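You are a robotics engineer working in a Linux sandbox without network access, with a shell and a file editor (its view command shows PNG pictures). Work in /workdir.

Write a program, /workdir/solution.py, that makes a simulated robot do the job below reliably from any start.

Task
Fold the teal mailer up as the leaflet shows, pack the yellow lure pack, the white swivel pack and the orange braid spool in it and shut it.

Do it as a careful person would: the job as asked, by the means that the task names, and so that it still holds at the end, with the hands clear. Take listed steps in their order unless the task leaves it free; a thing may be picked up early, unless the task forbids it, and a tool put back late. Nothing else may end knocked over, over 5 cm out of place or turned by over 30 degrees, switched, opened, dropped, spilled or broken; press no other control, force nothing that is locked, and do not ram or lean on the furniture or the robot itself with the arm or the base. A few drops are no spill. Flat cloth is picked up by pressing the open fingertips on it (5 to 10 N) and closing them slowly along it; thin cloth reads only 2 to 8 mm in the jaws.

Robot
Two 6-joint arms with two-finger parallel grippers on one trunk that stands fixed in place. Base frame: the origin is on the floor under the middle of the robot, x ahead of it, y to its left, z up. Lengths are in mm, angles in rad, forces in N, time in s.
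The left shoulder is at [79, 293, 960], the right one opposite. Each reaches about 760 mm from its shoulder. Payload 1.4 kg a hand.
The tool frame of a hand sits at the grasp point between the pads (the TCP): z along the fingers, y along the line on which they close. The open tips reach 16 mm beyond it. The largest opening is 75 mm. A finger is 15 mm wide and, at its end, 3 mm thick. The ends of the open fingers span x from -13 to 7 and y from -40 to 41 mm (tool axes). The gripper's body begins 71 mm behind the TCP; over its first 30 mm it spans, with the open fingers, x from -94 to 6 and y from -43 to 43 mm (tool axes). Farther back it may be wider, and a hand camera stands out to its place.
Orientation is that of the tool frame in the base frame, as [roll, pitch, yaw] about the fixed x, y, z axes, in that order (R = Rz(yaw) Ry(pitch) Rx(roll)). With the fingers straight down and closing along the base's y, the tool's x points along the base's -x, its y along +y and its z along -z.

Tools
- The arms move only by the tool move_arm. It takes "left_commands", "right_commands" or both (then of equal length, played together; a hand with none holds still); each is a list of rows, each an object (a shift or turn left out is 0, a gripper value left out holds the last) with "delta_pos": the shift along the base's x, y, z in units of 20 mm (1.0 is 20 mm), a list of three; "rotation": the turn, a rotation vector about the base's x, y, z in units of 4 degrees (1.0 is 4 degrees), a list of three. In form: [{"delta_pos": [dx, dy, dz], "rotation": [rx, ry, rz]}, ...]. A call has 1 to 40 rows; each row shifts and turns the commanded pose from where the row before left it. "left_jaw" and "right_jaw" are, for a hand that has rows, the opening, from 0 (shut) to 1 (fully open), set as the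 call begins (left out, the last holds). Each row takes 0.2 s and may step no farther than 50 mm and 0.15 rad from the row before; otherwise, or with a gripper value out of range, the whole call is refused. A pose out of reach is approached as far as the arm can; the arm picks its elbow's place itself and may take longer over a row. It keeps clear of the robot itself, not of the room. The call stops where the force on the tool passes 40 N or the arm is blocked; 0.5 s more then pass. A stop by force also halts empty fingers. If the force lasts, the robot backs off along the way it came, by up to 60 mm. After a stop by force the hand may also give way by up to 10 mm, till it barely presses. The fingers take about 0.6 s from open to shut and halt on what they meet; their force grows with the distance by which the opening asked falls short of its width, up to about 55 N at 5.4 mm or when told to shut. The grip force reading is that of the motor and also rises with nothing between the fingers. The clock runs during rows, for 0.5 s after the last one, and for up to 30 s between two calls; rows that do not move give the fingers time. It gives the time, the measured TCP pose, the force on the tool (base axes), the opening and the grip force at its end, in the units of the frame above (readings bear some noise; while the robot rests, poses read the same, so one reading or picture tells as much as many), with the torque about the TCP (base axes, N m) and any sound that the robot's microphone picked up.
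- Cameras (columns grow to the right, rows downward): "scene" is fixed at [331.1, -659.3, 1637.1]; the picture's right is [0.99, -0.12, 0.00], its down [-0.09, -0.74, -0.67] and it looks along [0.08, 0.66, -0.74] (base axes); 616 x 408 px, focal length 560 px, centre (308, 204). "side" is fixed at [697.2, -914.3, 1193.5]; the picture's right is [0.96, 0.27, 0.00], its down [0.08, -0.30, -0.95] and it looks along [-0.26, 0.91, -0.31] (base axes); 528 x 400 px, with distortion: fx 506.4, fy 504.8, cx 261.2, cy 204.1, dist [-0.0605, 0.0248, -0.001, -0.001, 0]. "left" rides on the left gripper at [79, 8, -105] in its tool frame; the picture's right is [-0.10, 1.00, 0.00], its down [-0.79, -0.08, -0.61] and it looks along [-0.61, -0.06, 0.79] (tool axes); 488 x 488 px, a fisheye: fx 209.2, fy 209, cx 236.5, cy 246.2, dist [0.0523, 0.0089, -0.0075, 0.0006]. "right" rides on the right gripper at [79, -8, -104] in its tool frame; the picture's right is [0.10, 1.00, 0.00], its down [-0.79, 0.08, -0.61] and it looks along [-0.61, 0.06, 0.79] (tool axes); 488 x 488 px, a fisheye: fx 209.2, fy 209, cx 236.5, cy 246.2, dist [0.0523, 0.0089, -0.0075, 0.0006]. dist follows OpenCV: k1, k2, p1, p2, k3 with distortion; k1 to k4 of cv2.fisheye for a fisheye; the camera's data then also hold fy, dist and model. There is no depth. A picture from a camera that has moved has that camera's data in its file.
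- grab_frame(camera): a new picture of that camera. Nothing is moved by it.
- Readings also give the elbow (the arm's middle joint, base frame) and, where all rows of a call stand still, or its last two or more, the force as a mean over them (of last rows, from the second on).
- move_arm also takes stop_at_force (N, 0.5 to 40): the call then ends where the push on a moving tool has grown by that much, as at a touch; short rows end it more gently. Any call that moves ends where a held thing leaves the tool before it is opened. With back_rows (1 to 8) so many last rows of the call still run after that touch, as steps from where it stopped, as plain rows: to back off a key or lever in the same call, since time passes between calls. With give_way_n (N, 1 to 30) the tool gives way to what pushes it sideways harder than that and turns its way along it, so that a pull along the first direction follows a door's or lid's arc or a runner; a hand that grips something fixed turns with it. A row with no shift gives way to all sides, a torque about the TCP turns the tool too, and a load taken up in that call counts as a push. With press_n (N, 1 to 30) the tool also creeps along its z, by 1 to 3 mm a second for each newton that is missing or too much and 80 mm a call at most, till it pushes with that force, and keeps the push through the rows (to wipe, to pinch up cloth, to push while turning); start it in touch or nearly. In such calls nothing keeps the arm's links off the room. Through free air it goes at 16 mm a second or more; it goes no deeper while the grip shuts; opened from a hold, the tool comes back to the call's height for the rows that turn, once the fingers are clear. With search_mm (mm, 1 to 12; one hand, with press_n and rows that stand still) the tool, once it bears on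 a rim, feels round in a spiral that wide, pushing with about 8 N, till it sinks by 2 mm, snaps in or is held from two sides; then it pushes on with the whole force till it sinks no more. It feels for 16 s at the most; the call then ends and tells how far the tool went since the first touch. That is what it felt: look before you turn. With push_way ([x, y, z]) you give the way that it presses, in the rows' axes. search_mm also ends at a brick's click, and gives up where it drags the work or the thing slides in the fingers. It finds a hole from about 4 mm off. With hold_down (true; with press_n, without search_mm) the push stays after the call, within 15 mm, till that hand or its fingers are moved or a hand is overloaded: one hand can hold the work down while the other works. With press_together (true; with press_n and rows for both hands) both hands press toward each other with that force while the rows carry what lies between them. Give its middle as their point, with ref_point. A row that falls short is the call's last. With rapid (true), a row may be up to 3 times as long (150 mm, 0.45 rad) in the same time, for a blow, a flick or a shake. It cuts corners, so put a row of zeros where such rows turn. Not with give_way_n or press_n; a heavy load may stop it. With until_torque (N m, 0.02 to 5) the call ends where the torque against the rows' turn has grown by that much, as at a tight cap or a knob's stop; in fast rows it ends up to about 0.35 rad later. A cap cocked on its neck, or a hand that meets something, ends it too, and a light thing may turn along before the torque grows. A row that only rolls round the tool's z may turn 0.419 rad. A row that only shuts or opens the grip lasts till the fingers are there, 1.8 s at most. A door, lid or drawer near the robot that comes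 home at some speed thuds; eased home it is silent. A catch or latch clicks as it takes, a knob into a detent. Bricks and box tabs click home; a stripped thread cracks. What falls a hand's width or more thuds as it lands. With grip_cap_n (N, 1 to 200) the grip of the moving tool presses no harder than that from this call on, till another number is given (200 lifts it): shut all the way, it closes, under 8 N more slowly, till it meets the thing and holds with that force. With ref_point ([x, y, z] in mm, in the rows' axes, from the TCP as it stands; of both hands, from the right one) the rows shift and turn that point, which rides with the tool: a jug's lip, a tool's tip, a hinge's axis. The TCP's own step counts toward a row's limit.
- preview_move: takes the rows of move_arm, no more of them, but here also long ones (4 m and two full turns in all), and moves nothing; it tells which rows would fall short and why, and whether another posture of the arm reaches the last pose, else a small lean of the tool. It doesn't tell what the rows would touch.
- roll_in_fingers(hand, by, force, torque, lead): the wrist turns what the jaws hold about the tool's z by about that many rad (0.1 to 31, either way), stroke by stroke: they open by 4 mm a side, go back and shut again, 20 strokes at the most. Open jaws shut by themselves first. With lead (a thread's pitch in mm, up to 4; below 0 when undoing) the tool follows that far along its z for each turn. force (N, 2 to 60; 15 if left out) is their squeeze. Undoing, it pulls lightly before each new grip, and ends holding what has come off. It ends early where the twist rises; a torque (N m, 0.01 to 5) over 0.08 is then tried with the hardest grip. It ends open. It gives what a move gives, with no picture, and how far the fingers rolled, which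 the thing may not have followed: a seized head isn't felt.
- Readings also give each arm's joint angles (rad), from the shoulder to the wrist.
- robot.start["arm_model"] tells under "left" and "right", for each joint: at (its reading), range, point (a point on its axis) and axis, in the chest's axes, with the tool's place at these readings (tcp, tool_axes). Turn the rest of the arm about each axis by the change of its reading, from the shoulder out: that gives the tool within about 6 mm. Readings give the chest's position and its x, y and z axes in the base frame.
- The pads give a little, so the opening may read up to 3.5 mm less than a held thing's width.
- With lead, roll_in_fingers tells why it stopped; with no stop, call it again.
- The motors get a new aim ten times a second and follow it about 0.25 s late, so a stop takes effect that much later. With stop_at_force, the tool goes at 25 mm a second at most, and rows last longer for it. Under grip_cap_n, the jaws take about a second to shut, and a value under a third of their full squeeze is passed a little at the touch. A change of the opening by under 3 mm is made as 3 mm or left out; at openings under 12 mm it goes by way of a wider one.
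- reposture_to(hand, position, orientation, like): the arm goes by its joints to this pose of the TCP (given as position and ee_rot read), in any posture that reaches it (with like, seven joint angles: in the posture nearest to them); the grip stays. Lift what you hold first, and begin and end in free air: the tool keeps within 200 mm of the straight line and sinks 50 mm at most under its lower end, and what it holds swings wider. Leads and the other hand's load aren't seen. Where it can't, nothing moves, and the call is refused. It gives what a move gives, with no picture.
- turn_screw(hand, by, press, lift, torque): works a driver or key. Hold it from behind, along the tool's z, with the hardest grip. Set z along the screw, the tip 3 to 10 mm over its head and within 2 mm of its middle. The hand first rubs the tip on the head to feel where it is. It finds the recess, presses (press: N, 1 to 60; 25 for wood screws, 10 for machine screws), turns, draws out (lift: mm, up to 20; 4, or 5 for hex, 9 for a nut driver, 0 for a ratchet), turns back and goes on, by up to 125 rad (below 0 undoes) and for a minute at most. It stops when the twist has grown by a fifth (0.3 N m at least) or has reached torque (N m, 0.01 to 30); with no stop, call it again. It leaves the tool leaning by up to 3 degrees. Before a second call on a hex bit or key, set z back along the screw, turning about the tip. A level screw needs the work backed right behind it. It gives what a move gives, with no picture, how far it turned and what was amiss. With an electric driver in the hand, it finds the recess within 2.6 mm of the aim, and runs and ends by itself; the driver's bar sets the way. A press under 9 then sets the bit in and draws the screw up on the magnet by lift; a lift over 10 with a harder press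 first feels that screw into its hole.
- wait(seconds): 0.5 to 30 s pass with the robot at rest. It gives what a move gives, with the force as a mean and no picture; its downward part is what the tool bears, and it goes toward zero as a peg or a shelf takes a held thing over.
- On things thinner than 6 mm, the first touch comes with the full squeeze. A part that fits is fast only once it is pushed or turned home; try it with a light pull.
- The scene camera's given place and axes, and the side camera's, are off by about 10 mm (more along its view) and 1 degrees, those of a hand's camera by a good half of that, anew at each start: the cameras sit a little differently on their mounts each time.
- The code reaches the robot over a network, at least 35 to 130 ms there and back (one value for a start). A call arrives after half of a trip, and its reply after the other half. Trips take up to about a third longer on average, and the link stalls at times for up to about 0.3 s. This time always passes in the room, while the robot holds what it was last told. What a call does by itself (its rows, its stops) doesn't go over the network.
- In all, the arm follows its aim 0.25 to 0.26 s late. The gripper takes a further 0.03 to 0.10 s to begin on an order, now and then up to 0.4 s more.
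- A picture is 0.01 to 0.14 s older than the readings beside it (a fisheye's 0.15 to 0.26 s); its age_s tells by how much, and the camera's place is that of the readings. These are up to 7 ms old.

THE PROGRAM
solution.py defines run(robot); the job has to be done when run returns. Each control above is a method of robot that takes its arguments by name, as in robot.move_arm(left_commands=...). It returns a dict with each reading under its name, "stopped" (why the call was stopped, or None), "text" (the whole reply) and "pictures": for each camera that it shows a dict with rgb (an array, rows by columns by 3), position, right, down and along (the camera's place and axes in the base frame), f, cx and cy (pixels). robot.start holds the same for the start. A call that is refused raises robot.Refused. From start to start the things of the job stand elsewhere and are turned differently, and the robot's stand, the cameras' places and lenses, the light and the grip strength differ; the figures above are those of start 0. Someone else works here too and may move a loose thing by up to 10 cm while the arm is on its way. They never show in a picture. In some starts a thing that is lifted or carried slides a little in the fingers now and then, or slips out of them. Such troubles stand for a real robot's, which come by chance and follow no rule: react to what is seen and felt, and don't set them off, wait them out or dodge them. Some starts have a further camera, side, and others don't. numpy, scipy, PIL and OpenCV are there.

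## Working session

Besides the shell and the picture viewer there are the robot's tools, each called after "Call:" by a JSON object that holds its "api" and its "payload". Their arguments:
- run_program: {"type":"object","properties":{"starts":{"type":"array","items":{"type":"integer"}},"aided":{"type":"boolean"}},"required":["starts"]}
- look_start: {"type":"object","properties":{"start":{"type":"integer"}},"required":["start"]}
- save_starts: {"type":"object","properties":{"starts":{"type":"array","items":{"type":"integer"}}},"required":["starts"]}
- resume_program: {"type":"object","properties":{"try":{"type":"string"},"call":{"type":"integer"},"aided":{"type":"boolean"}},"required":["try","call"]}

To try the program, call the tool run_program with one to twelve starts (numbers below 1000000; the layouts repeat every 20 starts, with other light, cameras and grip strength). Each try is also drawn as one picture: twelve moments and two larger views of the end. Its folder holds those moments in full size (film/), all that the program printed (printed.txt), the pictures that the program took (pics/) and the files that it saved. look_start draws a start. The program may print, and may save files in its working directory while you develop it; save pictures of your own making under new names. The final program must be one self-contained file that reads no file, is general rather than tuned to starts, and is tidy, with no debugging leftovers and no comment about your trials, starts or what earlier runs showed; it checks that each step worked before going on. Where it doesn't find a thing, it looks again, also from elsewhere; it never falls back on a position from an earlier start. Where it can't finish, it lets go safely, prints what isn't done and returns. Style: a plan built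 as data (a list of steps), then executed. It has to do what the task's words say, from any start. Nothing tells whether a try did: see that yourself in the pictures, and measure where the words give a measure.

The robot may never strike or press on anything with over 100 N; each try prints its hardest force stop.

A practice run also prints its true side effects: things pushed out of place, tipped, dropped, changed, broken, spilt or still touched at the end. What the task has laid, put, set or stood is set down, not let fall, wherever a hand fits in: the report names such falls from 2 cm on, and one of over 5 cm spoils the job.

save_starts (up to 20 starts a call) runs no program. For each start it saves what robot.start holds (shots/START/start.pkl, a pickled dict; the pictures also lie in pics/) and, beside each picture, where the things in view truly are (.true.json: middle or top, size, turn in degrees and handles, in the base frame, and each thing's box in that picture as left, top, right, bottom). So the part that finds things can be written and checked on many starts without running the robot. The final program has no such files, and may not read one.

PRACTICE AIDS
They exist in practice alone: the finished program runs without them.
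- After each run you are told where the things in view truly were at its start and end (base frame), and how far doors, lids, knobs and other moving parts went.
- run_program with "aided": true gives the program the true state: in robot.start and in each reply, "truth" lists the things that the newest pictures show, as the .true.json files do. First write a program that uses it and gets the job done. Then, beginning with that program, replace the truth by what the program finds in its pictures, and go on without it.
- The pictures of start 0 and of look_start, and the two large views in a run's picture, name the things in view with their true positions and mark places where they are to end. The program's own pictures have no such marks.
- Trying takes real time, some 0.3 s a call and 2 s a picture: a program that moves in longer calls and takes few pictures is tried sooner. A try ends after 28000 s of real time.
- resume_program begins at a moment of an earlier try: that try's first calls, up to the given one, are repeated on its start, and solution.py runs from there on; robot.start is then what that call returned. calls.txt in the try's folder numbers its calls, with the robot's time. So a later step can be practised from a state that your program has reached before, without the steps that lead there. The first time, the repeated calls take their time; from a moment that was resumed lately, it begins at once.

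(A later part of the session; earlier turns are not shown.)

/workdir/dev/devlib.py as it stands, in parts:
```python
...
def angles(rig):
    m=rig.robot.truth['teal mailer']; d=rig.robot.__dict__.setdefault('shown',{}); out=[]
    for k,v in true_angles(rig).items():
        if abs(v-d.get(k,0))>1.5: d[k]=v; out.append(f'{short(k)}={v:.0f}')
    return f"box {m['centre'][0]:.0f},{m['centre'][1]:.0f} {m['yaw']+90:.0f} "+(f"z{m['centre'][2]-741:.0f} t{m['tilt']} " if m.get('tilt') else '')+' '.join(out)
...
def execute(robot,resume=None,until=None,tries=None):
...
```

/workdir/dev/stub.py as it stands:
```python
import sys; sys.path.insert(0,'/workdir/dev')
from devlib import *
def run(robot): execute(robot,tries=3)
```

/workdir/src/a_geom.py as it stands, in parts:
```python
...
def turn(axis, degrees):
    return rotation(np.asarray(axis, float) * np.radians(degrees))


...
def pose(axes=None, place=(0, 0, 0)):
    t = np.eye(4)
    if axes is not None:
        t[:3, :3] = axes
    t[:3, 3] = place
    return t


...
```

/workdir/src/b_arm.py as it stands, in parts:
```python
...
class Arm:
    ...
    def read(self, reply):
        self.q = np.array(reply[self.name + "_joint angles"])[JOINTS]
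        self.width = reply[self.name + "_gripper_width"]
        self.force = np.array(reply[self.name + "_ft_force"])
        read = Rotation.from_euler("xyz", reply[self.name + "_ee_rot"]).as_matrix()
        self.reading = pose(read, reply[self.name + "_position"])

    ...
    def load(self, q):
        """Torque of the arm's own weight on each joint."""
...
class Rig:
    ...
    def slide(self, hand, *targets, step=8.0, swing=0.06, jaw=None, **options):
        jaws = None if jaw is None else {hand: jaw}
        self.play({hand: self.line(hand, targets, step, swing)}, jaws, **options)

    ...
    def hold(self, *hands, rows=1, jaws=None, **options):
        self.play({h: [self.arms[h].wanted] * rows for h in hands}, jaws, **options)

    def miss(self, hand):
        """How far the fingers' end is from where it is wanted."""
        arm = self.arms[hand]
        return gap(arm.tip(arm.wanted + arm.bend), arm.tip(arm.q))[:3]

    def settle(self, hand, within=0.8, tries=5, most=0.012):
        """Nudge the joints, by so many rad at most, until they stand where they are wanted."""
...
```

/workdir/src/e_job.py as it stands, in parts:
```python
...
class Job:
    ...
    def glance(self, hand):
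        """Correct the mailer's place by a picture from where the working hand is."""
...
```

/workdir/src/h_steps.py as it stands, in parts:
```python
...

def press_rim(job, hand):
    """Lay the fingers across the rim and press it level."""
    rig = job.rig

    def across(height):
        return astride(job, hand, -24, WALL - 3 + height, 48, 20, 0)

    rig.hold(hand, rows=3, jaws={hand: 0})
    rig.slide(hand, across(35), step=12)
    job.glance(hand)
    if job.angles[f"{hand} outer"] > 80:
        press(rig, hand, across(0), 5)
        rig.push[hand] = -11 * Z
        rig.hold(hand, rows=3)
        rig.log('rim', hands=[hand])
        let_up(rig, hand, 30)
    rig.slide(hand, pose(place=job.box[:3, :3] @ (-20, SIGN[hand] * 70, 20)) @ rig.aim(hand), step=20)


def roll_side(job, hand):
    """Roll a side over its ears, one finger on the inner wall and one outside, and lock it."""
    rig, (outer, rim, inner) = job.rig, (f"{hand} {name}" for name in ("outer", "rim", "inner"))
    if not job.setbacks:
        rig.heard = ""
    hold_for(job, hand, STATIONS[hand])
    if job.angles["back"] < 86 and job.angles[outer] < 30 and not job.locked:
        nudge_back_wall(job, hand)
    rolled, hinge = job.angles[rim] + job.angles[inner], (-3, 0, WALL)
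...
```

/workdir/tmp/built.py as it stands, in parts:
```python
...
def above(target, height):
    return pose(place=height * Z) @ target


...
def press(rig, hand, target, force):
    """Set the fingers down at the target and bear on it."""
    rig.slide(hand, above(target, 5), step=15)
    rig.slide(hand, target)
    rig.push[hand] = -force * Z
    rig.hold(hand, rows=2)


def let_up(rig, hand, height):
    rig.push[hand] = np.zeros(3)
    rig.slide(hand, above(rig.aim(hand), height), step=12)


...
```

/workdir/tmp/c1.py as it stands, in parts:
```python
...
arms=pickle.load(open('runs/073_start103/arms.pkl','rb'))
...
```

Call:
{"api": "resume_program", "payload": {"try": "082_start122", "call": 504, "aided": true}}

```text
start 122: the program ran to its end; ended at 1142 s after 214 calls; force stops 0; side effects: none; picture: runs/083_start122/film.png
truly, at the start (base frame, mm): teal mailer middle [328.0, 175.0, 741.0], turned -83.0 degrees; yellow lure pack middle [484.0, -202.0, 762.0], turned -102.0 degrees; teal mailer inside top [332.0, 176.0, 743.0], turned -83.0 degrees; white swivel pack middle [345.0, -183.0, 761.0], turned -102.0 degrees; orange braid spool middle [422.0, -168.0, 761.0], turned -102.0 degrees; teal mailer right outer wall middle [344.0, 54.0, 741.0], turned to -0.0 degrees (shut 90.0, open 0.0); teal mailer front wall middle [246.0, 165.0, 741.0], turned to -0.0 degrees (shut 90.0, open 0.0); teal mailer right front ear middle [262.0, 52.0, 741.0], turned to -0.0 degrees (shut 90.0, open 0.0); teal mailer right wall top middle [348.0, 22.0, 741.0], turned to 0.0 degrees (shut 90.0, open 0.0); teal mailer right inner wall middle [352.0, -10.0, 741.0], turned to 0.0 degrees (shut 90.0, open 0.0); order board middle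 [418.0, -188.0, 746.0], turned -102.0 degrees; teal mailer back wall middle [411.0, 186.0, 741.0], turned to -0.0 degrees (shut 90.0, open 0.0); teal mailer right back ear middle [424.0, 73.0, 741.0], turned to 0.0 degrees (shut 90.0, open 0.0); teal mailer left front ear middle [233.0, 278.0, 741.0], turned to -0.0 degrees (shut 90.0, open 0.0); teal mailer left outer wall middle [313.0, 297.0, 741.0], turned to -0.0 degrees (shut 90.0, open 0.0); teal mailer right lid wing middle [505.0, 94.0, 741.0], turned to 0.0 degrees (shut 90.0, open 0.0)
truly, at the end (base frame, mm): teal mailer middle [421.0, 252.0, 741.0], turned -86.0 degrees; yellow lure pack middle [484.0, -202.0, 762.0], turned -102.0 degrees; teal mailer inside top [425.0, 252.0, 743.0], turned -86.0 degrees; white swivel pack middle [345.0, -183.0, 761.0], turned -102.0 degrees; orange braid spool middle [422.0, -168.0, 761.0], turned -102.0 degrees; teal mailer left front ear middle [383.0, 340.0, 770.0], turned to 87.1 degrees (shut 90.0, open 0.0); teal mailer left lid wing middle [478.0, 359.0, 852.0], turned to 0.2 degrees (shut 90.0, open 0.0); teal mailer left inner wall middle [407.0, 438.0, 742.0], turned to -0.0 degrees (shut 90.0, open 0.0); teal mailer left wall top middle [409.0, 406.0, 742.0], turned to -0.0 degrees (shut 90.0, open 0.0); teal mailer left outer wall middle [412.0, 374.0, 742.0], turned to 0.5 degrees (shut 90.0, open 0.0); teal mailer left back ear middle [445.0, 349.0, 770.0], turned to 76.6 degrees (shut 90.0, open 0.0); teal mailer front wall middle [366.0, 247.0, 770.0], turned to 88.3 degrees (shut 90.0, open 0.0); order board middle [418.0, -188.0, 746.0], turned -102.0 degrees; teal mailer tuck flap middle [496.0, 257.0, 928.0], turned to 11.7 degrees (shut 90.0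, open 0.0); teal mailer lid middle [486.0, 257.0, 851.0], turned to -9.9 degrees (shut 90.0, open 0.0); teal mailer back wall middle [475.0, 256.0, 771.0], turned to 88.7 degrees (shut 90.0, open 0.0)
truly, parts that move: teal mailer right outer wall turns from 90 (shut) to 0 (open) degrees: -0 at the start, -1.5 to 90.4 on the way, 89.6 at the end; teal mailer front wall turns from 90 (shut) to 0 (open) degrees: -0 at the start, -0 to 139.6 on the way, 88.3 at the end; teal mailer right front ear turns from 90 (shut) to 0 (open) degrees: -0 at the start, -10 to 140.3 on the way, 89.5 at the end; teal mailer right wall top turns from 90 (shut) to 0 (open) degrees: 0 at the start, -0.3 to 91.2 on the way, 78.1 at the end; teal mailer right inner wall turns from 90 (shut) to 0 (open) degrees: 0 at the start, -0.1 to 111.2 on the way, 101 at the end; teal mailer back wall turns from 90 (shut) to 0 (open) degrees: -0 at the start, -0 to 158.4 on the way, 88.7 at the end; teal mailer right back ear turns from 90 (shut) to 0 (open) degrees: 0 at the start, -70.2 to 130 on the way, 89.5 at the end; teal mailer left front ear turns from 90 (shut) to 0 (open) degrees: -0 at the start, -10 to 147.2 on the way, 87.1 at the end
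STOP 547 roll_side:427 squeeze_side:367 stopped in row 2 (right hand): the held thing left the tool; the commanded pose is now the
STOP 554 roll_side:427 squeeze_side:367 stopped in row 2 (right hand): the held thing left the tool; the commanded pose is now the
SOUND 562 click, click
STOP 573 roll_side:428 press_rim:394 stopped in row 4 (right hand): the arm was blocked; the commanded pose is now the measured
Trouble trying to roll the right side over its ears: the arm was stopped: stopped in row 4 (right hand): the arm was blocked; the commanded pose is now the measured one.
STOP 635 roll_side:428 press_rim:394 stopped in row 4 (right hand): the arm was blocked; the commanded pose is now the measured
Trouble trying to roll the right side over its ears: the arm was stopped: stopped in row 4 (right hand): the arm was blocked; the commanded pose is now the measured one.
STOP 685 roll_side:427 squeeze_side:367 stopped in row 3 (right hand): the held thing left the tool; the commanded pose is now the
STOP 699 roll_side:428 press_rim:394 stopped in row 4 (right hand): the arm was blocked; the commanded pose is now the measured
Trouble trying to roll the right side over its ears: the arm was stopped: stopped in row 4 (right hand): the arm was blocked; the commanded pose is now the measured one.
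10:700 FAILED roll the right side over its ears b89 rfe90 rbe90 ro90 rr78 ri101 | 253 s
```

```bash
cd /workdir; grep -n "TEXT 573" -B12 -A22 runs/083_start122/log.txt | cut -c1-260; grep -n "^57[0-4]" runs/083_start122/calls.txt | cut -c1-400; grep -h "blocked" runs/0[4-7]*/printed.txt | cut -c1-120 | sort | uniq -c | sort -rn | head -20
```

```text
55-right_elbow: [197.2, -76.0, 1063.1]
56-right joints allow a turn about the tool's z of: [1.047, -1.047]
57-chest position: [-0.2, -0.0, 959.9]
58-chest axes: [[1.0, 0.0, 0.0], [0.0, 1.0, 0.0], [0.0, 0.0, 1.0]]
59-stopped in row 2 (right hand): the held thing left the tool; the com
60-. 556 shut 58.0 r 0,-97,19 m -3,-3,1 w8 f 1,0,-4 box 413,248 2 f=88 b=85 rr=73 ri=107
61-. 557 drag 58.4 r 0,-96,17 m -3,-1,9 w8 f 0,-2,9 box 412,248 2 
62-. 560 14 r 3,-95,28 m -2,0,10 w14 f -2,-4,0 box 412,248 2 z1 t1 
63-. 561 shut 7.6 r 3,-97,28 m -2,-2,10 w9 f -1,-4,1 box 412,248 2 z1 t1 
64-. 562 drag 8.2 r 1,-95,24 m 0,0,15 w10 f 0,0,11 box 413,248 2 b=88 rr=80 ri=100
65-. 564 open r 4,-94,22 m 3,1,13 w30 f 0,-1,1 box 413,248 2 
66-. 569 see r press_rim:390   e 6,-6,0 0,0,-1 lbe~86/77 ro~90/90 rr~94/80 ri~94/100 box 413,248 2 
67:TEXT 573 roll_side:428 press_rim:394 t: 930.5
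68-left_position: [354.2, 305.0, 788.6]
69-left_ee_rot: [-3.098, 0.48, 1.635]
70-left_ft_force: [-1.0, -0.8, 4.1]
71-left_mean force: [-0.14, 1.45, 19.84]
72-left_torque: [0.18, -0.03, -0.01]
73-left_gripper_width: 2.7
74-left_grasp_force: 58.1
75-left_joint angles: [-0.143, 0.407, 0.0, 2.155, 0.668, 1.096, -1.682]
76-left_elbow: [182.9, 317.9, 1202.1]
77-right_position: [401.3, 171.6, 814.4]
78-right_ee_rot: [2.232, 0.23, 2.911]
79-right_ft_force: [0.3, -0.3, 0.0]
80-right_mean force: [0.49, 0.66, 12.66]
81-right_torque: [-0.02, -0.01, 0.01]
82-right_gripper_width: 0.0
83-right_grasp_force: 40.6
84-right_joint angles: [0.799, 0.867, 0.0, 1.634, -0.255, 1.281, 1.056]
85-right_elbow: [213.9, -140.9, 1131.1]
86-right joints allow a turn about the tool's z of: [0.873, -3.142]
87-chest position: [-0.3, -0.1, 959.9]
88-chest axes: [[1.0, 0.0, 0.0001], [0.0, 1.0, 0.0001], [-0.0001, -0.0001, 1.0]]
89-stops so far: 1
570:570 926.7 s move_arm
571:571 927.5 s move_arm
572:572 928.6 s move_arm
573:573 930.5 s move_arm
574:574 931.5 s move_arm
      1 Trouble trying to raise the back wall: the arm was stopped: stopped in row 3 (left hand): the arm was blocked (forearm o
      1 The arm was stopped: stopped in row 3 (right hand): the arm was blocked; the commanded pose is now the measured one
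```

```bash
cd /workdir; grep -n "^\. " runs/083_start122/log.txt | cut -c1-200 | sed -n 1,80p; grep -h "rr\|lr" runs/07[0-2]_*/printed.txt | grep -o "[rl]r[0-9]* [rl]i[0-9]*" | tr '\n' ';'
```

```text
2:. 504 holds -57 54 37 2.7 box 414,245 2 f=89 b=78 l=-10 t=11 lfe=87 lbe=77 rfe=83 rbe=76
3:. 507 see r nudge_back_wall:304   e 6,-7,-3 -1,0,-1 lbe~85/77 box 415,245 2 
4:. 510 nudge r 65,-91,22 m -1,-2,-12 w0 f 6,2,-2 box 414,245 2 b=93
5:. 514 see r raise_side:335   e 7,-6,-1 0,0,-2 b~93/93 lbe~86/77 box 415,245 2 
6:. 525 under r 6,-216,-1 m -1,-4,-5 w0 f -1,-4,1 box 410,250 2 ro=4 rr=2 ri=2
7:. 533 see r raise_side:350   e 6,-7,0 0,0,-1 lbe~86/77 ro~92/90 box 411,250 2 b=91 rfe=90 rbe=90 ro=90 rr=14 ri=11
8:. 537 over r 6,-80,47 m 0,0,-2 w58 f 0,-3,2 box 411,250 2 b=83 rr=83
9:. 538 down r 6,-75,15 m 0,5,-4 w54 f -1,-2,1 box 411,250 2 rr=91 ri=36
10:. 546 14 r 3,-96,10 m 0,-2,-8 w15 f 3,5,-1 box 411,249 2 rr=70 ri=107
34:. 549 shut 9.1 r 2,-97,10 m -1,-4,-8 w9 f 2,4,-2 box 411,249 2 ri=111
35:. 550 drag 10.1 r 1,-97,8 m -3,-1,0 w9 f 0,2,9 box 411,249 2 
36:. 553 14 r 2,-96,18 m -4,-1,0 w14 f 0,-3,-2 box 411,249 2 z2 t1 f=91 ri=103
60:. 556 shut 58.0 r 0,-97,19 m -3,-3,1 w8 f 1,0,-4 box 413,248 2 f=88 b=85 rr=73 ri=107
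61:. 557 drag 58.4 r 0,-96,17 m -3,-1,9 w8 f 0,-2,9 box 412,248 2 
62:. 560 14 r 3,-95,28 m -2,0,10 w14 f -2,-4,0 box 412,248 2 z1 t1 
63:. 561 shut 7.6 r 3,-97,28 m -2,-2,10 w9 f -1,-4,1 box 412,248 2 z1 t1 
64:. 562 drag 8.2 r 1,-95,24 m 0,0,15 w10 f 0,0,11 box 413,248 2 b=88 rr=80 ri=100
65:. 564 open r 4,-94,22 m 3,1,13 w30 f 0,-1,1 box 413,248 2 
66:. 569 see r press_rim:390   e 6,-6,0 0,0,-1 lbe~86/77 ro~90/90 rr~94/80 ri~94/100 box 413,248 2 
91:. 587 see l   UNSURE e 7,-9,0 0,0,-1 b~88/88 ro~25/90 ri~83/100 box 413,247 2 
92:. 590 see l   UNSURE e 6,-8,0 0,0,-1 b~88/88 ro~92/90 rr~72/80 ri~72/100 box 413,247 2 
93:. 593 see l    e 5,-9,0 0,0,-1 b~88/88 ro~95/90 rr~54/80 ri~53/100 box 413,247 2 
94:. 596 see l take_hold:192   e 7,-9,0 0,0,-1 rr~54/80 ri~54/100 box 413,247 2 
95:. 604 holds -51 55 33 2.7 box 415,247 2 
96:. 608 see r hold_for:257   e 9,-7,-1 0,0,-2 rr~55/80 ri~54/100 box 416,247 2 
97:. 608 holds -57 54 35 2.7 box 416,247 2 
98:. 611 see r roll_side:415   e 6,-5,0 0,0,-1 rr~56/80 ri~55/100 box 416,247 2 
99:. 613 over r -4,-84,35 m -9,-6,-13 w58 f -2,-3,1 box 416,247 2 
100:. 614 down r -1,-82,5 m -7,-4,-14 w54 f -3,-4,1 box 416,247 2 
101:. 622 14 r -2,-97,9 m -5,-3,-8 w14 f 2,4,-1 box 416,248 2 
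102:. 623 shut 4.1 r -2,-97,9 m -6,-3,-8 w10 f 3,4,0 box 416,248 2 rr=79
103:. 624 drag 3.9 r -2,-96,6 m -5,0,-2 w10 f 1,1,6 box 416,248 2 
104:. 626 open r 0,-99,6 m -3,-3,-2 w30 f 0,2,0 box 416,248 2 
105:. 631 see r press_rim:390  UNSURE e 6,-7,0 0,0,-1 ro~90/90 rr~94/78 ri~94/101 box 416,248 2 
130:. 649 see l   UNSURE e 6,-9,-1 0,0,-1 b~88/88 ro~25/90 ri~83/101 box 416,247 2 
131:. 652 see l   UNSURE e 6,-9,0 0,0,-1 b~88/88 ro~92/90 ri~72/101 box 416,247 2 
132:. 655 see l    e 6,-9,0 0,0,-1 b~88/88 ro~95/90 rr~54/78 ri~53/101 box 416,247 2 
133:. 658 see l take_hold:192   e 7,-9,0 0,0,-1 rr~54/78 ri~53/101 box 416,247 2 
134:. 666 holds -55 55 31 2.3 box 416,247 2 
135:. 670 see r hold_for:257   e 11,-8,0 0,0,-2 rr~55/78 ri~54/101 box 416,247 3 
136:. 670 holds -59 55 32 2.3 box 416,247 3 
137:. 673 see r roll_side:415   e 7,-6,-1 0,0,-2 rr~56/78 ri~54/101 box 416,247 3 
138:. 675 over r -12,-92,34 m -7,-5,-13 w58 f -2,-2,1 box 422,255 6 
139:. 676 down r -10,-89,6 m -4,-3,-11 w54 f -2,-4,2 box 422,255 6 
140:. 684 14 r -11,-100,12 m -2,1,-5 w14 f 3,5,-2 box 422,255 6 
165:. 687 shut 58.2 r -9,-98,12 m -3,1,-5 w9 f 2,5,-1 box 421,254 5 ri=102
166:. 688 drag 57.5 r -10,-97,10 m -4,5,3 w8 f 0,2,10 box 421,254 5 
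167:. 690 open r -6,-103,10 m 0,-1,3 w30 f -2,-3,0 box 421,254 5 
168:. 695 see r press_rim:390   e 6,-8,-1 0,0,-1 ro~90/90 rr~94/78 ri~94/101 box 421,254 5 
193:. 713 see l    e 7,-9,0 0,0,0 rr~94/78 ri~94/101 box 421,252 4 
```

```bash
cd /workdir; for r in 066 067 068 069 070 071; do for d in runs/${r}_*; do echo -n "$d: "; grep -o "[rl]r[0-9]* [rl]i[0-9]*" $d/printed.txt | tr '\n' ';'; echo; done; done; ls runs/083_start122/pics | tail -30
```

```text
runs/066_start0: rr90 ri89;lr90 li89;
runs/066_start1: rr93 ri86;lr85 li94;
runs/066_start2: rr90 ri90;lr94 li86;
runs/066_start4: rr82 ri97;lr86 li93;
runs/067_start10: rr92 ri88;lr87 li92;
runs/067_start11: rr91 ri89;lr93 li86;
runs/067_start13: rr86 ri93;lr56 li64;
runs/067_start6: rr86 ri93;lr89 li90;
runs/067_start7: rr92 ri88;lr92 li87;
runs/067_start9: rr89 ri90;lr88 li91;
runs/068_start13: lr88 li91;
runs/069_start14: rr88 ri91;lr91 li88;
runs/069_start15: rr93 ri87;lr92 li87;
runs/069_start16: rr92 ri87;lr86 li93;
runs/069_start18: rr87 ri92;lr92 li88;
runs/069_start19: rr93 ri86;lr80 li99;
runs/069_start23: 
runs/070_start16: 
runs/071_start23: 
642_left.json
642_left.png
645_left.json
645_left.png
648_left.json
648_left.png
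651_left.json
651_left.png
663_right.json
663_right.png
666_right.json
666_right.png
687_right.json
687_right.png
706_left.json
706_left.png
709_left.json
709_left.png
712_left.json
712_left.png
715_left.json
715_left.png
727_right.json
727_right.png
730_right.json
730_right.png
753_right.json
753_right.png
771_left.json
771_left.png
```

```bash
cd /workdir; grep -l "blocked" runs/*/printed.txt | tr '\n' ' '; grep -h "blocked" runs/0[0-7]*/printed.txt | cut -c1-260; grep -n "TEXT 573" -A26 runs/083_start122/log.txt | tail -6
```

```text
runs/012_start8/printed.txt runs/042_start8/printed.txt runs/072_start105/printed.txt runs/082_start122/printed.txt runs/082_start124/printed.txt runs/082_start127/printed.txt runs/082_start131/printed.txt runs/082_start133/printed.txt runs/082_start139/printed.txt runs/083_start122/printed.txt The arm was stopped: stopped in row 1 (right hand): the arm was blocked (hand on something outside); the commanded pose is now the measured one
The arm was stopped: stopped in row 3 (right hand): the arm was blocked; the commanded pose is now the measured one
Trouble trying to raise the back wall: the arm was stopped: stopped in row 3 (left hand): the arm was blocked (forearm on something outside); the commanded pose is now the measured one.
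88-chest axes: [[1.0, 0.0, 0.0001], [0.0, 1.0, 0.0001], [-0.0001, -0.0001, 1.0]]
89-stops so far: 1
90-stopped in row 4 (right hand): the
91-. 587 see l   UNSURE e 7,-9,0 0,0,-1 b~88/88 ro~25/90 ri~83/100 box 413,247 2 
92-. 590 see l   UNSURE e 6,-8,0 0,0,-1 b~88/88 ro~92/90 rr~72/80 ri~72/100 box 413,247 2 
93-. 593 see l    e 5,-9,0 0,0,-1 b~88/88 ro~95/90 rr~54/80 ri~53/100 box 413,247 2 
```

```bash
cd /workdir; cat tmp/c1.py | head -40; python - <<'E'
import sys; sys.path.insert(0,'/workdir/dev')
from devlib import *
recs=[]
f=open('runs/083_start122/paths.pkl','rb')
while True:
    try: recs.append(pickle.load(f))
    except EOFError: break
job,n,truth,i=pickle.load(open('runs/082_start122/ck_504.pkl','rb'))
np.set_printoptions(precision=3)
print(job.rig.arms['right'].limits)
for r in recs:
    if 568<=r['n']<=574: print(r['n'],r['where'],{h:p[-1] for h,p in r['paths'].items()},r['q']['right'])
E
```

```text
import sys; sys.path.insert(0,'/workdir/dev')
from devlib import *
arms=pickle.load(open('runs/073_start103/arms.pkl','rb'))
def aimq(arm,q,push):
    torque=arm.jacobian(q)[1][:3].T@push/1e3
    return q+torque/STIFFNESS+SAG*torque
def test(B,lp=(20,25),el=86,f=22,az=180,rv=-25):
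    L,R=arms['left'],arms['right']
    ql=L.reach(B@finger((*lp,1.5),az,el,Y)); al=aimq(L,ql,-f*Z); out=[]
    crease=B@crease_frame(180,FRONT,rv)
    for a,r,e,F in ((90,48,35,4),(115,46,38,5),(143,44,42,10)):
        q=R.reach(crease@finger(on_flap(a,r,3.5),-5,e,-Y)); ar=aimq(R,q,F*crease[:3,:3]@turn(-Y,a)@Z)
        o=[]
        for x,y in ((ql,q),(al,ar)):
            c1,r1=L.balls(x,0); c2,r2=R.balls(y,0); d=cdist(c1,c2)-r1[:,None]-r2; i,j=np.unravel_index(d.argmin(),d.shape); o.append(f'{d.min():.0f}({i},{j})')
        out.append('/'.join(o))
    print(i3(B[:2,3]),round(yaw_of(B)),out,'left defl',i3(B[:3,:3].T@gap(L.tip(ql),L.tip(al))[:3]),i3(np.degrees(B[:3,:3].T@gap(L.tip(ql),L.tip(al))[3:])))
for B in (RAISING,station(377,115,107),station(371,162,102),station(361,159,105),station(400,28,111),station(378,190,105)): test(B)
print(len(arms['left'].balls(arms['left'].q,0)[1]))
[[-2.583  3.019]
 [-1.536  2.059]
 [ 0.035  3.054]
 [-1.536  1.536]
 [ 0.035  3.107]
 [-2.059  2.059]]
569 press_rim:392 press:39 {'right': array([ 0.794,  0.856,  1.61 , -0.226,  1.283,  1.059])} [ 0.803  0.789  1.607 -0.157  1.293  1.072]
570 press_rim:392 press:40 {'right': array([ 0.794,  0.868,  1.611, -0.239,  1.283,  1.059])} [ 0.796  0.853  1.621 -0.223  1.283  1.061]
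571 press_rim:392 press:42 {'right': array([ 0.794,  0.868,  1.611, -0.239,  1.283,  1.059])} [ 0.796  0.862  1.625 -0.244  1.283  1.061]
572 roll_side:428 press_rim:394 {'right': array([ 0.794,  0.868,  1.611, -0.239,  1.283,  1.059])} [ 0.798  0.869  1.632 -0.248  1.283  1.056]
573 roll_side:428 press_rim:394 {'left': array([-0.142,  0.417,  2.148,  0.679,  1.094, -1.695])} [ 0.799  0.867  1.634 -0.255  1.281  1.056]
574  {'right': array([ 0.799,  0.867,  1.634, -0.255,  1.279,  1.056])} [ 0.799  0.867  1.634 -0.255  1.279  1.056]
```

```bash
cd /workdir; python - <<'E'
import sys,re; sys.path.insert(0,'/workdir/dev'); from sub import sub
s=open('src/h_steps.py').read()
a=s.index('def press_rim'); b=s.index('def roll_side')
s=s[:a]+'''def press_rim(job, hand):
    """Set both fingertips, a little apart, on the rim and press it level."""
    rig = job.rig
    top = pose(turn(-Y, 35) @ aim(-Z, -X), (0, SIGN[hand] * (SIDE - 4.5), WALL + 5))
    rig.hold(hand, rows=3, jaws={hand: 3.5})
    rig.slide(hand, above(job.box @ top, 20))
    job.glance(hand)
    if job.angles[f"{hand} outer"] > 80:
        rig.slide(hand, above(job.box @ top, 6))
        rig.settle(hand)
        press(rig, hand, job.box @ top, 5)
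        rig.log('rim5', hands=[hand])
        if rig.miss(hand)[2] > -7:
            rig.push[hand] = -18 * Z
            rig.hold(hand, rows=3)
        rig.log('rim', hands=[hand])
        let_up(rig, hand, 25)
    rig.slide(hand, pose(place=job.box[:3, :3] @ (-20, SIGN[hand] * 70, 30)) @ rig.aim(hand), step=20)


'''+s[b:]
open('src/h_steps.py','w').write(s)
E
cat > solution.py <<'E'
import sys; sys.path.insert(0,'/workdir/dev')
from devlib import *
def run(robot): execute(robot,resume=(82,504),tries=3,until='roll the left')
E
```

```text
(no output)
```

Call:
{"api": "resume_program", "payload": {"try": "082_start122", "call": 504, "aided": true}}

```text
start 122: the program ran to its end; ended at 1034 s after 151 calls; force stops 0; side effects: order front is still touched; picture: runs/084_start122/film.png
truly, at the start (base frame, mm): teal mailer middle [328.0, 175.0, 741.0], turned -83.0 degrees; yellow lure pack middle [484.0, -202.0, 762.0], turned -102.0 degrees; teal mailer inside top [332.0, 176.0, 743.0], turned -83.0 degrees; white swivel pack middle [345.0, -183.0, 761.0], turned -102.0 degrees; orange braid spool middle [422.0, -168.0, 761.0], turned -102.0 degrees; teal mailer right outer wall middle [344.0, 54.0, 741.0], turned to -0.0 degrees (shut 90.0, open 0.0); teal mailer front wall middle [246.0, 165.0, 741.0], turned to -0.0 degrees (shut 90.0, open 0.0); teal mailer right front ear middle [262.0, 52.0, 741.0], turned to -0.0 degrees (shut 90.0, open 0.0); teal mailer right wall top middle [348.0, 22.0, 741.0], turned to 0.0 degrees (shut 90.0, open 0.0); teal mailer right inner wall middle [352.0, -10.0, 741.0], turned to 0.0 degrees (shut 90.0, open 0.0); order board middle [418.0, -188.0, 746.0], turned -102.0 degrees; teal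 mailer back wall middle [411.0, 186.0, 741.0], turned to -0.0 degrees (shut 90.0, open 0.0); teal mailer right back ear middle [424.0, 73.0, 741.0], turned to 0.0 degrees (shut 90.0, open 0.0); teal mailer left front ear middle [233.0, 278.0, 741.0], turned to -0.0 degrees (shut 90.0, open 0.0); teal mailer left outer wall middle [313.0, 297.0, 741.0], turned to -0.0 degrees (shut 90.0, open 0.0); teal mailer right lid wing middle [505.0, 94.0, 741.0], turned to 0.0 degrees (shut 90.0, open 0.0)
truly, at the end (base frame, mm): teal mailer middle [415.0, 129.0, 742.0], turned -91.0 degrees; yellow lure pack middle [484.0, -202.0, 762.0], turned -102.0 degrees; teal mailer inside top [419.0, 129.0, 743.0], turned -91.0 degrees; white swivel pack middle [345.0, -183.0, 761.0], turned -102.0 degrees; orange braid spool middle [422.0, -168.0, 761.0], turned -102.0 degrees; teal mailer right front ear middle [384.0, 39.0, 769.0], turned to 89.5 degrees (shut 90.0, open 0.0); teal mailer right wall top middle [414.0, 39.0, 800.0], turned to 90.1 degrees (shut 90.0, open 0.0); teal mailer right inner wall middle [414.0, 43.0, 771.0], turned to 89.2 degrees (shut 90.0, open 0.0); teal mailer front wall middle [361.0, 130.0, 770.0], turned to 90.3 degrees (shut 90.0, open 0.0); teal mailer right outer wall middle [414.0, 35.0, 771.0], turned to 89.5 degrees (shut 90.0, open 0.0); teal mailer right back ear middle [444.0, 38.0, 769.0], turned to 89.5 degrees (shut 90.0, open 0.0); teal mailer back wall middle [469.0, 128.0, 771.0], turned to 89.4 degrees (shut 90.0, open 0.0); teal mailer left lid wing middle [481.0, 231.0, 852.0], turned to 0.2 degrees (shut 90.0, open 0.0); teal mailer right lid wing middle [478.0, 25.0, 852.0], turned to 0.1 degrees (shut 90.0, open 0.0); teal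 mailer left wall top middle [416.0, 219.0, 800.0], turned to 85.2 degrees (shut 90.0, open 0.0); teal mailer lid middle [479.0, 128.0, 851.0], turned to -10.1 degrees (shut 90.0, open 0.0)
truly, parts that move: teal mailer right outer wall turns from 90 (shut) to 0 (open) degrees: -0 at the start, -1.1 to 90.4 on the way, 89.5 at the end; teal mailer front wall turns from 90 (shut) to 0 (open) degrees: -0 at the start, -0 to 91.3 on the way, 90.3 at the end; teal mailer right front ear turns from 90 (shut) to 0 (open) degrees: -0 at the start, -0 to 90 on the way, 89.5 at the end; teal mailer right wall top turns from 90 (shut) to 0 (open) degrees: 0 at the start, -0.1 to 91.7 on the way, 90.1 at the end; teal mailer right inner wall turns from 90 (shut) to 0 (open) degrees: 0 at the start, 0 to 108 on the way, 89.2 at the end; teal mailer back wall turns from 90 (shut) to 0 (open) degrees: -0 at the start, -0 to 92.6 on the way, 89.4 at the end; teal mailer right back ear turns from 90 (shut) to 0 (open) degrees: 0 at the start, 0 to 90.1 on the way, 89.5 at the end; teal mailer left front ear turns from 90 (shut) to 0 (open) degrees: -0 at the start, -0 to 90.2 on the way, 89.5 at the end
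STOP 543 roll_side:428 squeeze_side:361 stopped in row 2 (right hand): the held thing left the tool; the commanded pose is now the
SOUND 550 click, click
10:572  b88 rfe90 rbe89 ro90 rr90 ri89 | STOP 619 roll_side:428 squeeze_side:361 stopped in row 2 (left hand): the held thing left the tool; the commanded pose is now the 
STOP 625 roll_side:428 squeeze_side:361 stopped in row 2 (left hand): the held thing left the tool; the commanded pose is now the 
STOP 629 roll_side:428 squeeze_side:364 stopped in row 2 (left hand): the held thing left the tool; the commanded pose is now the 
SOUND 634 click, click
STOP 634 roll_side:428 squeeze_side:370 stopped in row 6 (left hand): the held thing left the tool; the commanded pose is now the 
11:655  lbe90 lo90 lr85 li94 | 184 s
```

```bash
cd /workdir; grep "^\. " runs/084_start122/log.txt | cut -c1-200
```

```text
. 504 holds -57 54 37 2.7 box 414,245 2 f=89 b=78 l=-10 t=11 lfe=87 lbe=77 rfe=83 rbe=76
. 507 see r nudge_back_wall:304   e 6,-7,-1 0,0,-1 lbe~85/77 box 415,245 2 
. 510 nudge r 66,-92,23 m 0,-2,-12 w0 f 6,2,-1 box 414,245 2 b=93
. 514 see r raise_side:335   e 8,-7,-1 0,0,-2 b~93/93 lbe~86/77 box 414,245 2 
. 525 under r 6,-216,1 m 1,-4,-4 w0 f -1,-3,1 box 412,250 2 ro=4 rr=2 ri=2
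. 533 see r raise_side:350   e 6,-7,1 0,0,-1 b~84/91 lbe~86/77 ro~91/90 box 412,250 2 b=91 rfe=90 rbe=90 ro=90 rr=14 ri=11
. 537 over r 5,-79,48 m -1,1,-1 w58 f -1,-2,2 box 412,250 2 b=83 rr=82
. 538 down r 6,-75,16 m 0,5,-3 w54 f -1,-3,1 box 412,250 2 rr=92 ri=35
. 548 14 r 2,-96,11 m 0,-1,-7 w14 f 3,5,-1 box 413,250 2 rr=70 ri=106
. 549 shut 29.3 r 2,-96,12 m -1,-3,-7 w9 f 2,1,-4 box 413,249 2 rr=74
. 550 drag 7.3 r 2,-96,9 m 0,0,0 w10 f 1,3,8 box 413,249 2 rr=80 ri=100
. 552 open r 2,-97,8 m 0,-2,-1 w30 f -1,-2,0 box 413,249 2 b=88
. 557 see r press_rim:387   e 4,-5,-1 0,0,-1 lbe~85/77 ro~89/90 rr~0/80 ri~-3/100 box 413,249 2 
. 566 rim5 r 3,-92,63 m 1,1,0 w3 f 0,1,10 box 413,249 2 
. 567 rim r 1,-92,60 m -2,1,-3 w3 f -2,-1,20 box 413,249 2 rr=92 ri=89
. 572 see r roll_side:431   e 8,-5,0 0,0,-1 lbe~86/77 ro~89/90 ri~94/89 box 413,249 2 
. 581 see r take_hold:192   e 7,-7,-1 0,0,-2 lbe~86/77 box 416,135 1 
. 587 holds -55 -54 34 2.7 box 418,135 0 
. 591 see l hold_for:257   e 6,-8,0 0,0,-1  box 418,135 0 
. 591 holds -56 -53 34 2.7 box 418,135 0 
. 594 see l raise_side:335   e 6,-8,-1 0,0,-1  box 418,135 0 
. 605 under l 11,204,1 m 3,4,-1 w0 f 2,3,-1 box 415,127 -1 f=90 lo=4 lr=2 li=2
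. 613 see l raise_side:350   e 4,-8,0 0,0,-1 lo~91/90 box 415,128 -1 lfe=90 lbe=90 lo=90 lr=12 li=10
. 617 over l 4,64,45 m -2,-1,-2 w58 f 0,1,0 box 415,128 -1 lr=84
. 618 down l 3,60,16 m -3,-5,-3 w54 f -1,-1,2 box 415,128 -1 lr=99 li=28
. 632 14 l 1,80,14 m -4,1,-3 w13 f 2,0,-2 box 415,128 -1 lr=69 li=106
. 633 shut 5.4 l 2,81,14 m -4,2,-3 w12 f 2,-1,0 box 415,128 -1 
. 636 drag 10.4 l -4,82,5 m -10,1,-3 w9 f 2,0,9 box 415,128 -1 lr=81 li=100
. 638 open l -4,83,5 m -9,1,-4 w30 f 1,0,0 box 415,128 -1 
. 643 see l press_rim:387  UNSURE e 5,-8,0 0,0,-1 lo~90/90 li~88/98 box 415,129 -1 
. 649 rim5 l 7,79,64 m 0,-1,0 w4 f 0,0,6 box 415,129 -1 
. 650 rim l 5,79,63 m -1,-1,-1 w5 f -2,1,22 box 415,129 -1 lr=86 li=94
. 655 see l roll_side:431   e 5,-9,-1 0,0,-1 lo~90/90 lr~94/85 li~94/94 box 415,129 -1 
```

```bash
cd /workdir; cp dev/stub.py solution.py
```

```text
(no output)
```

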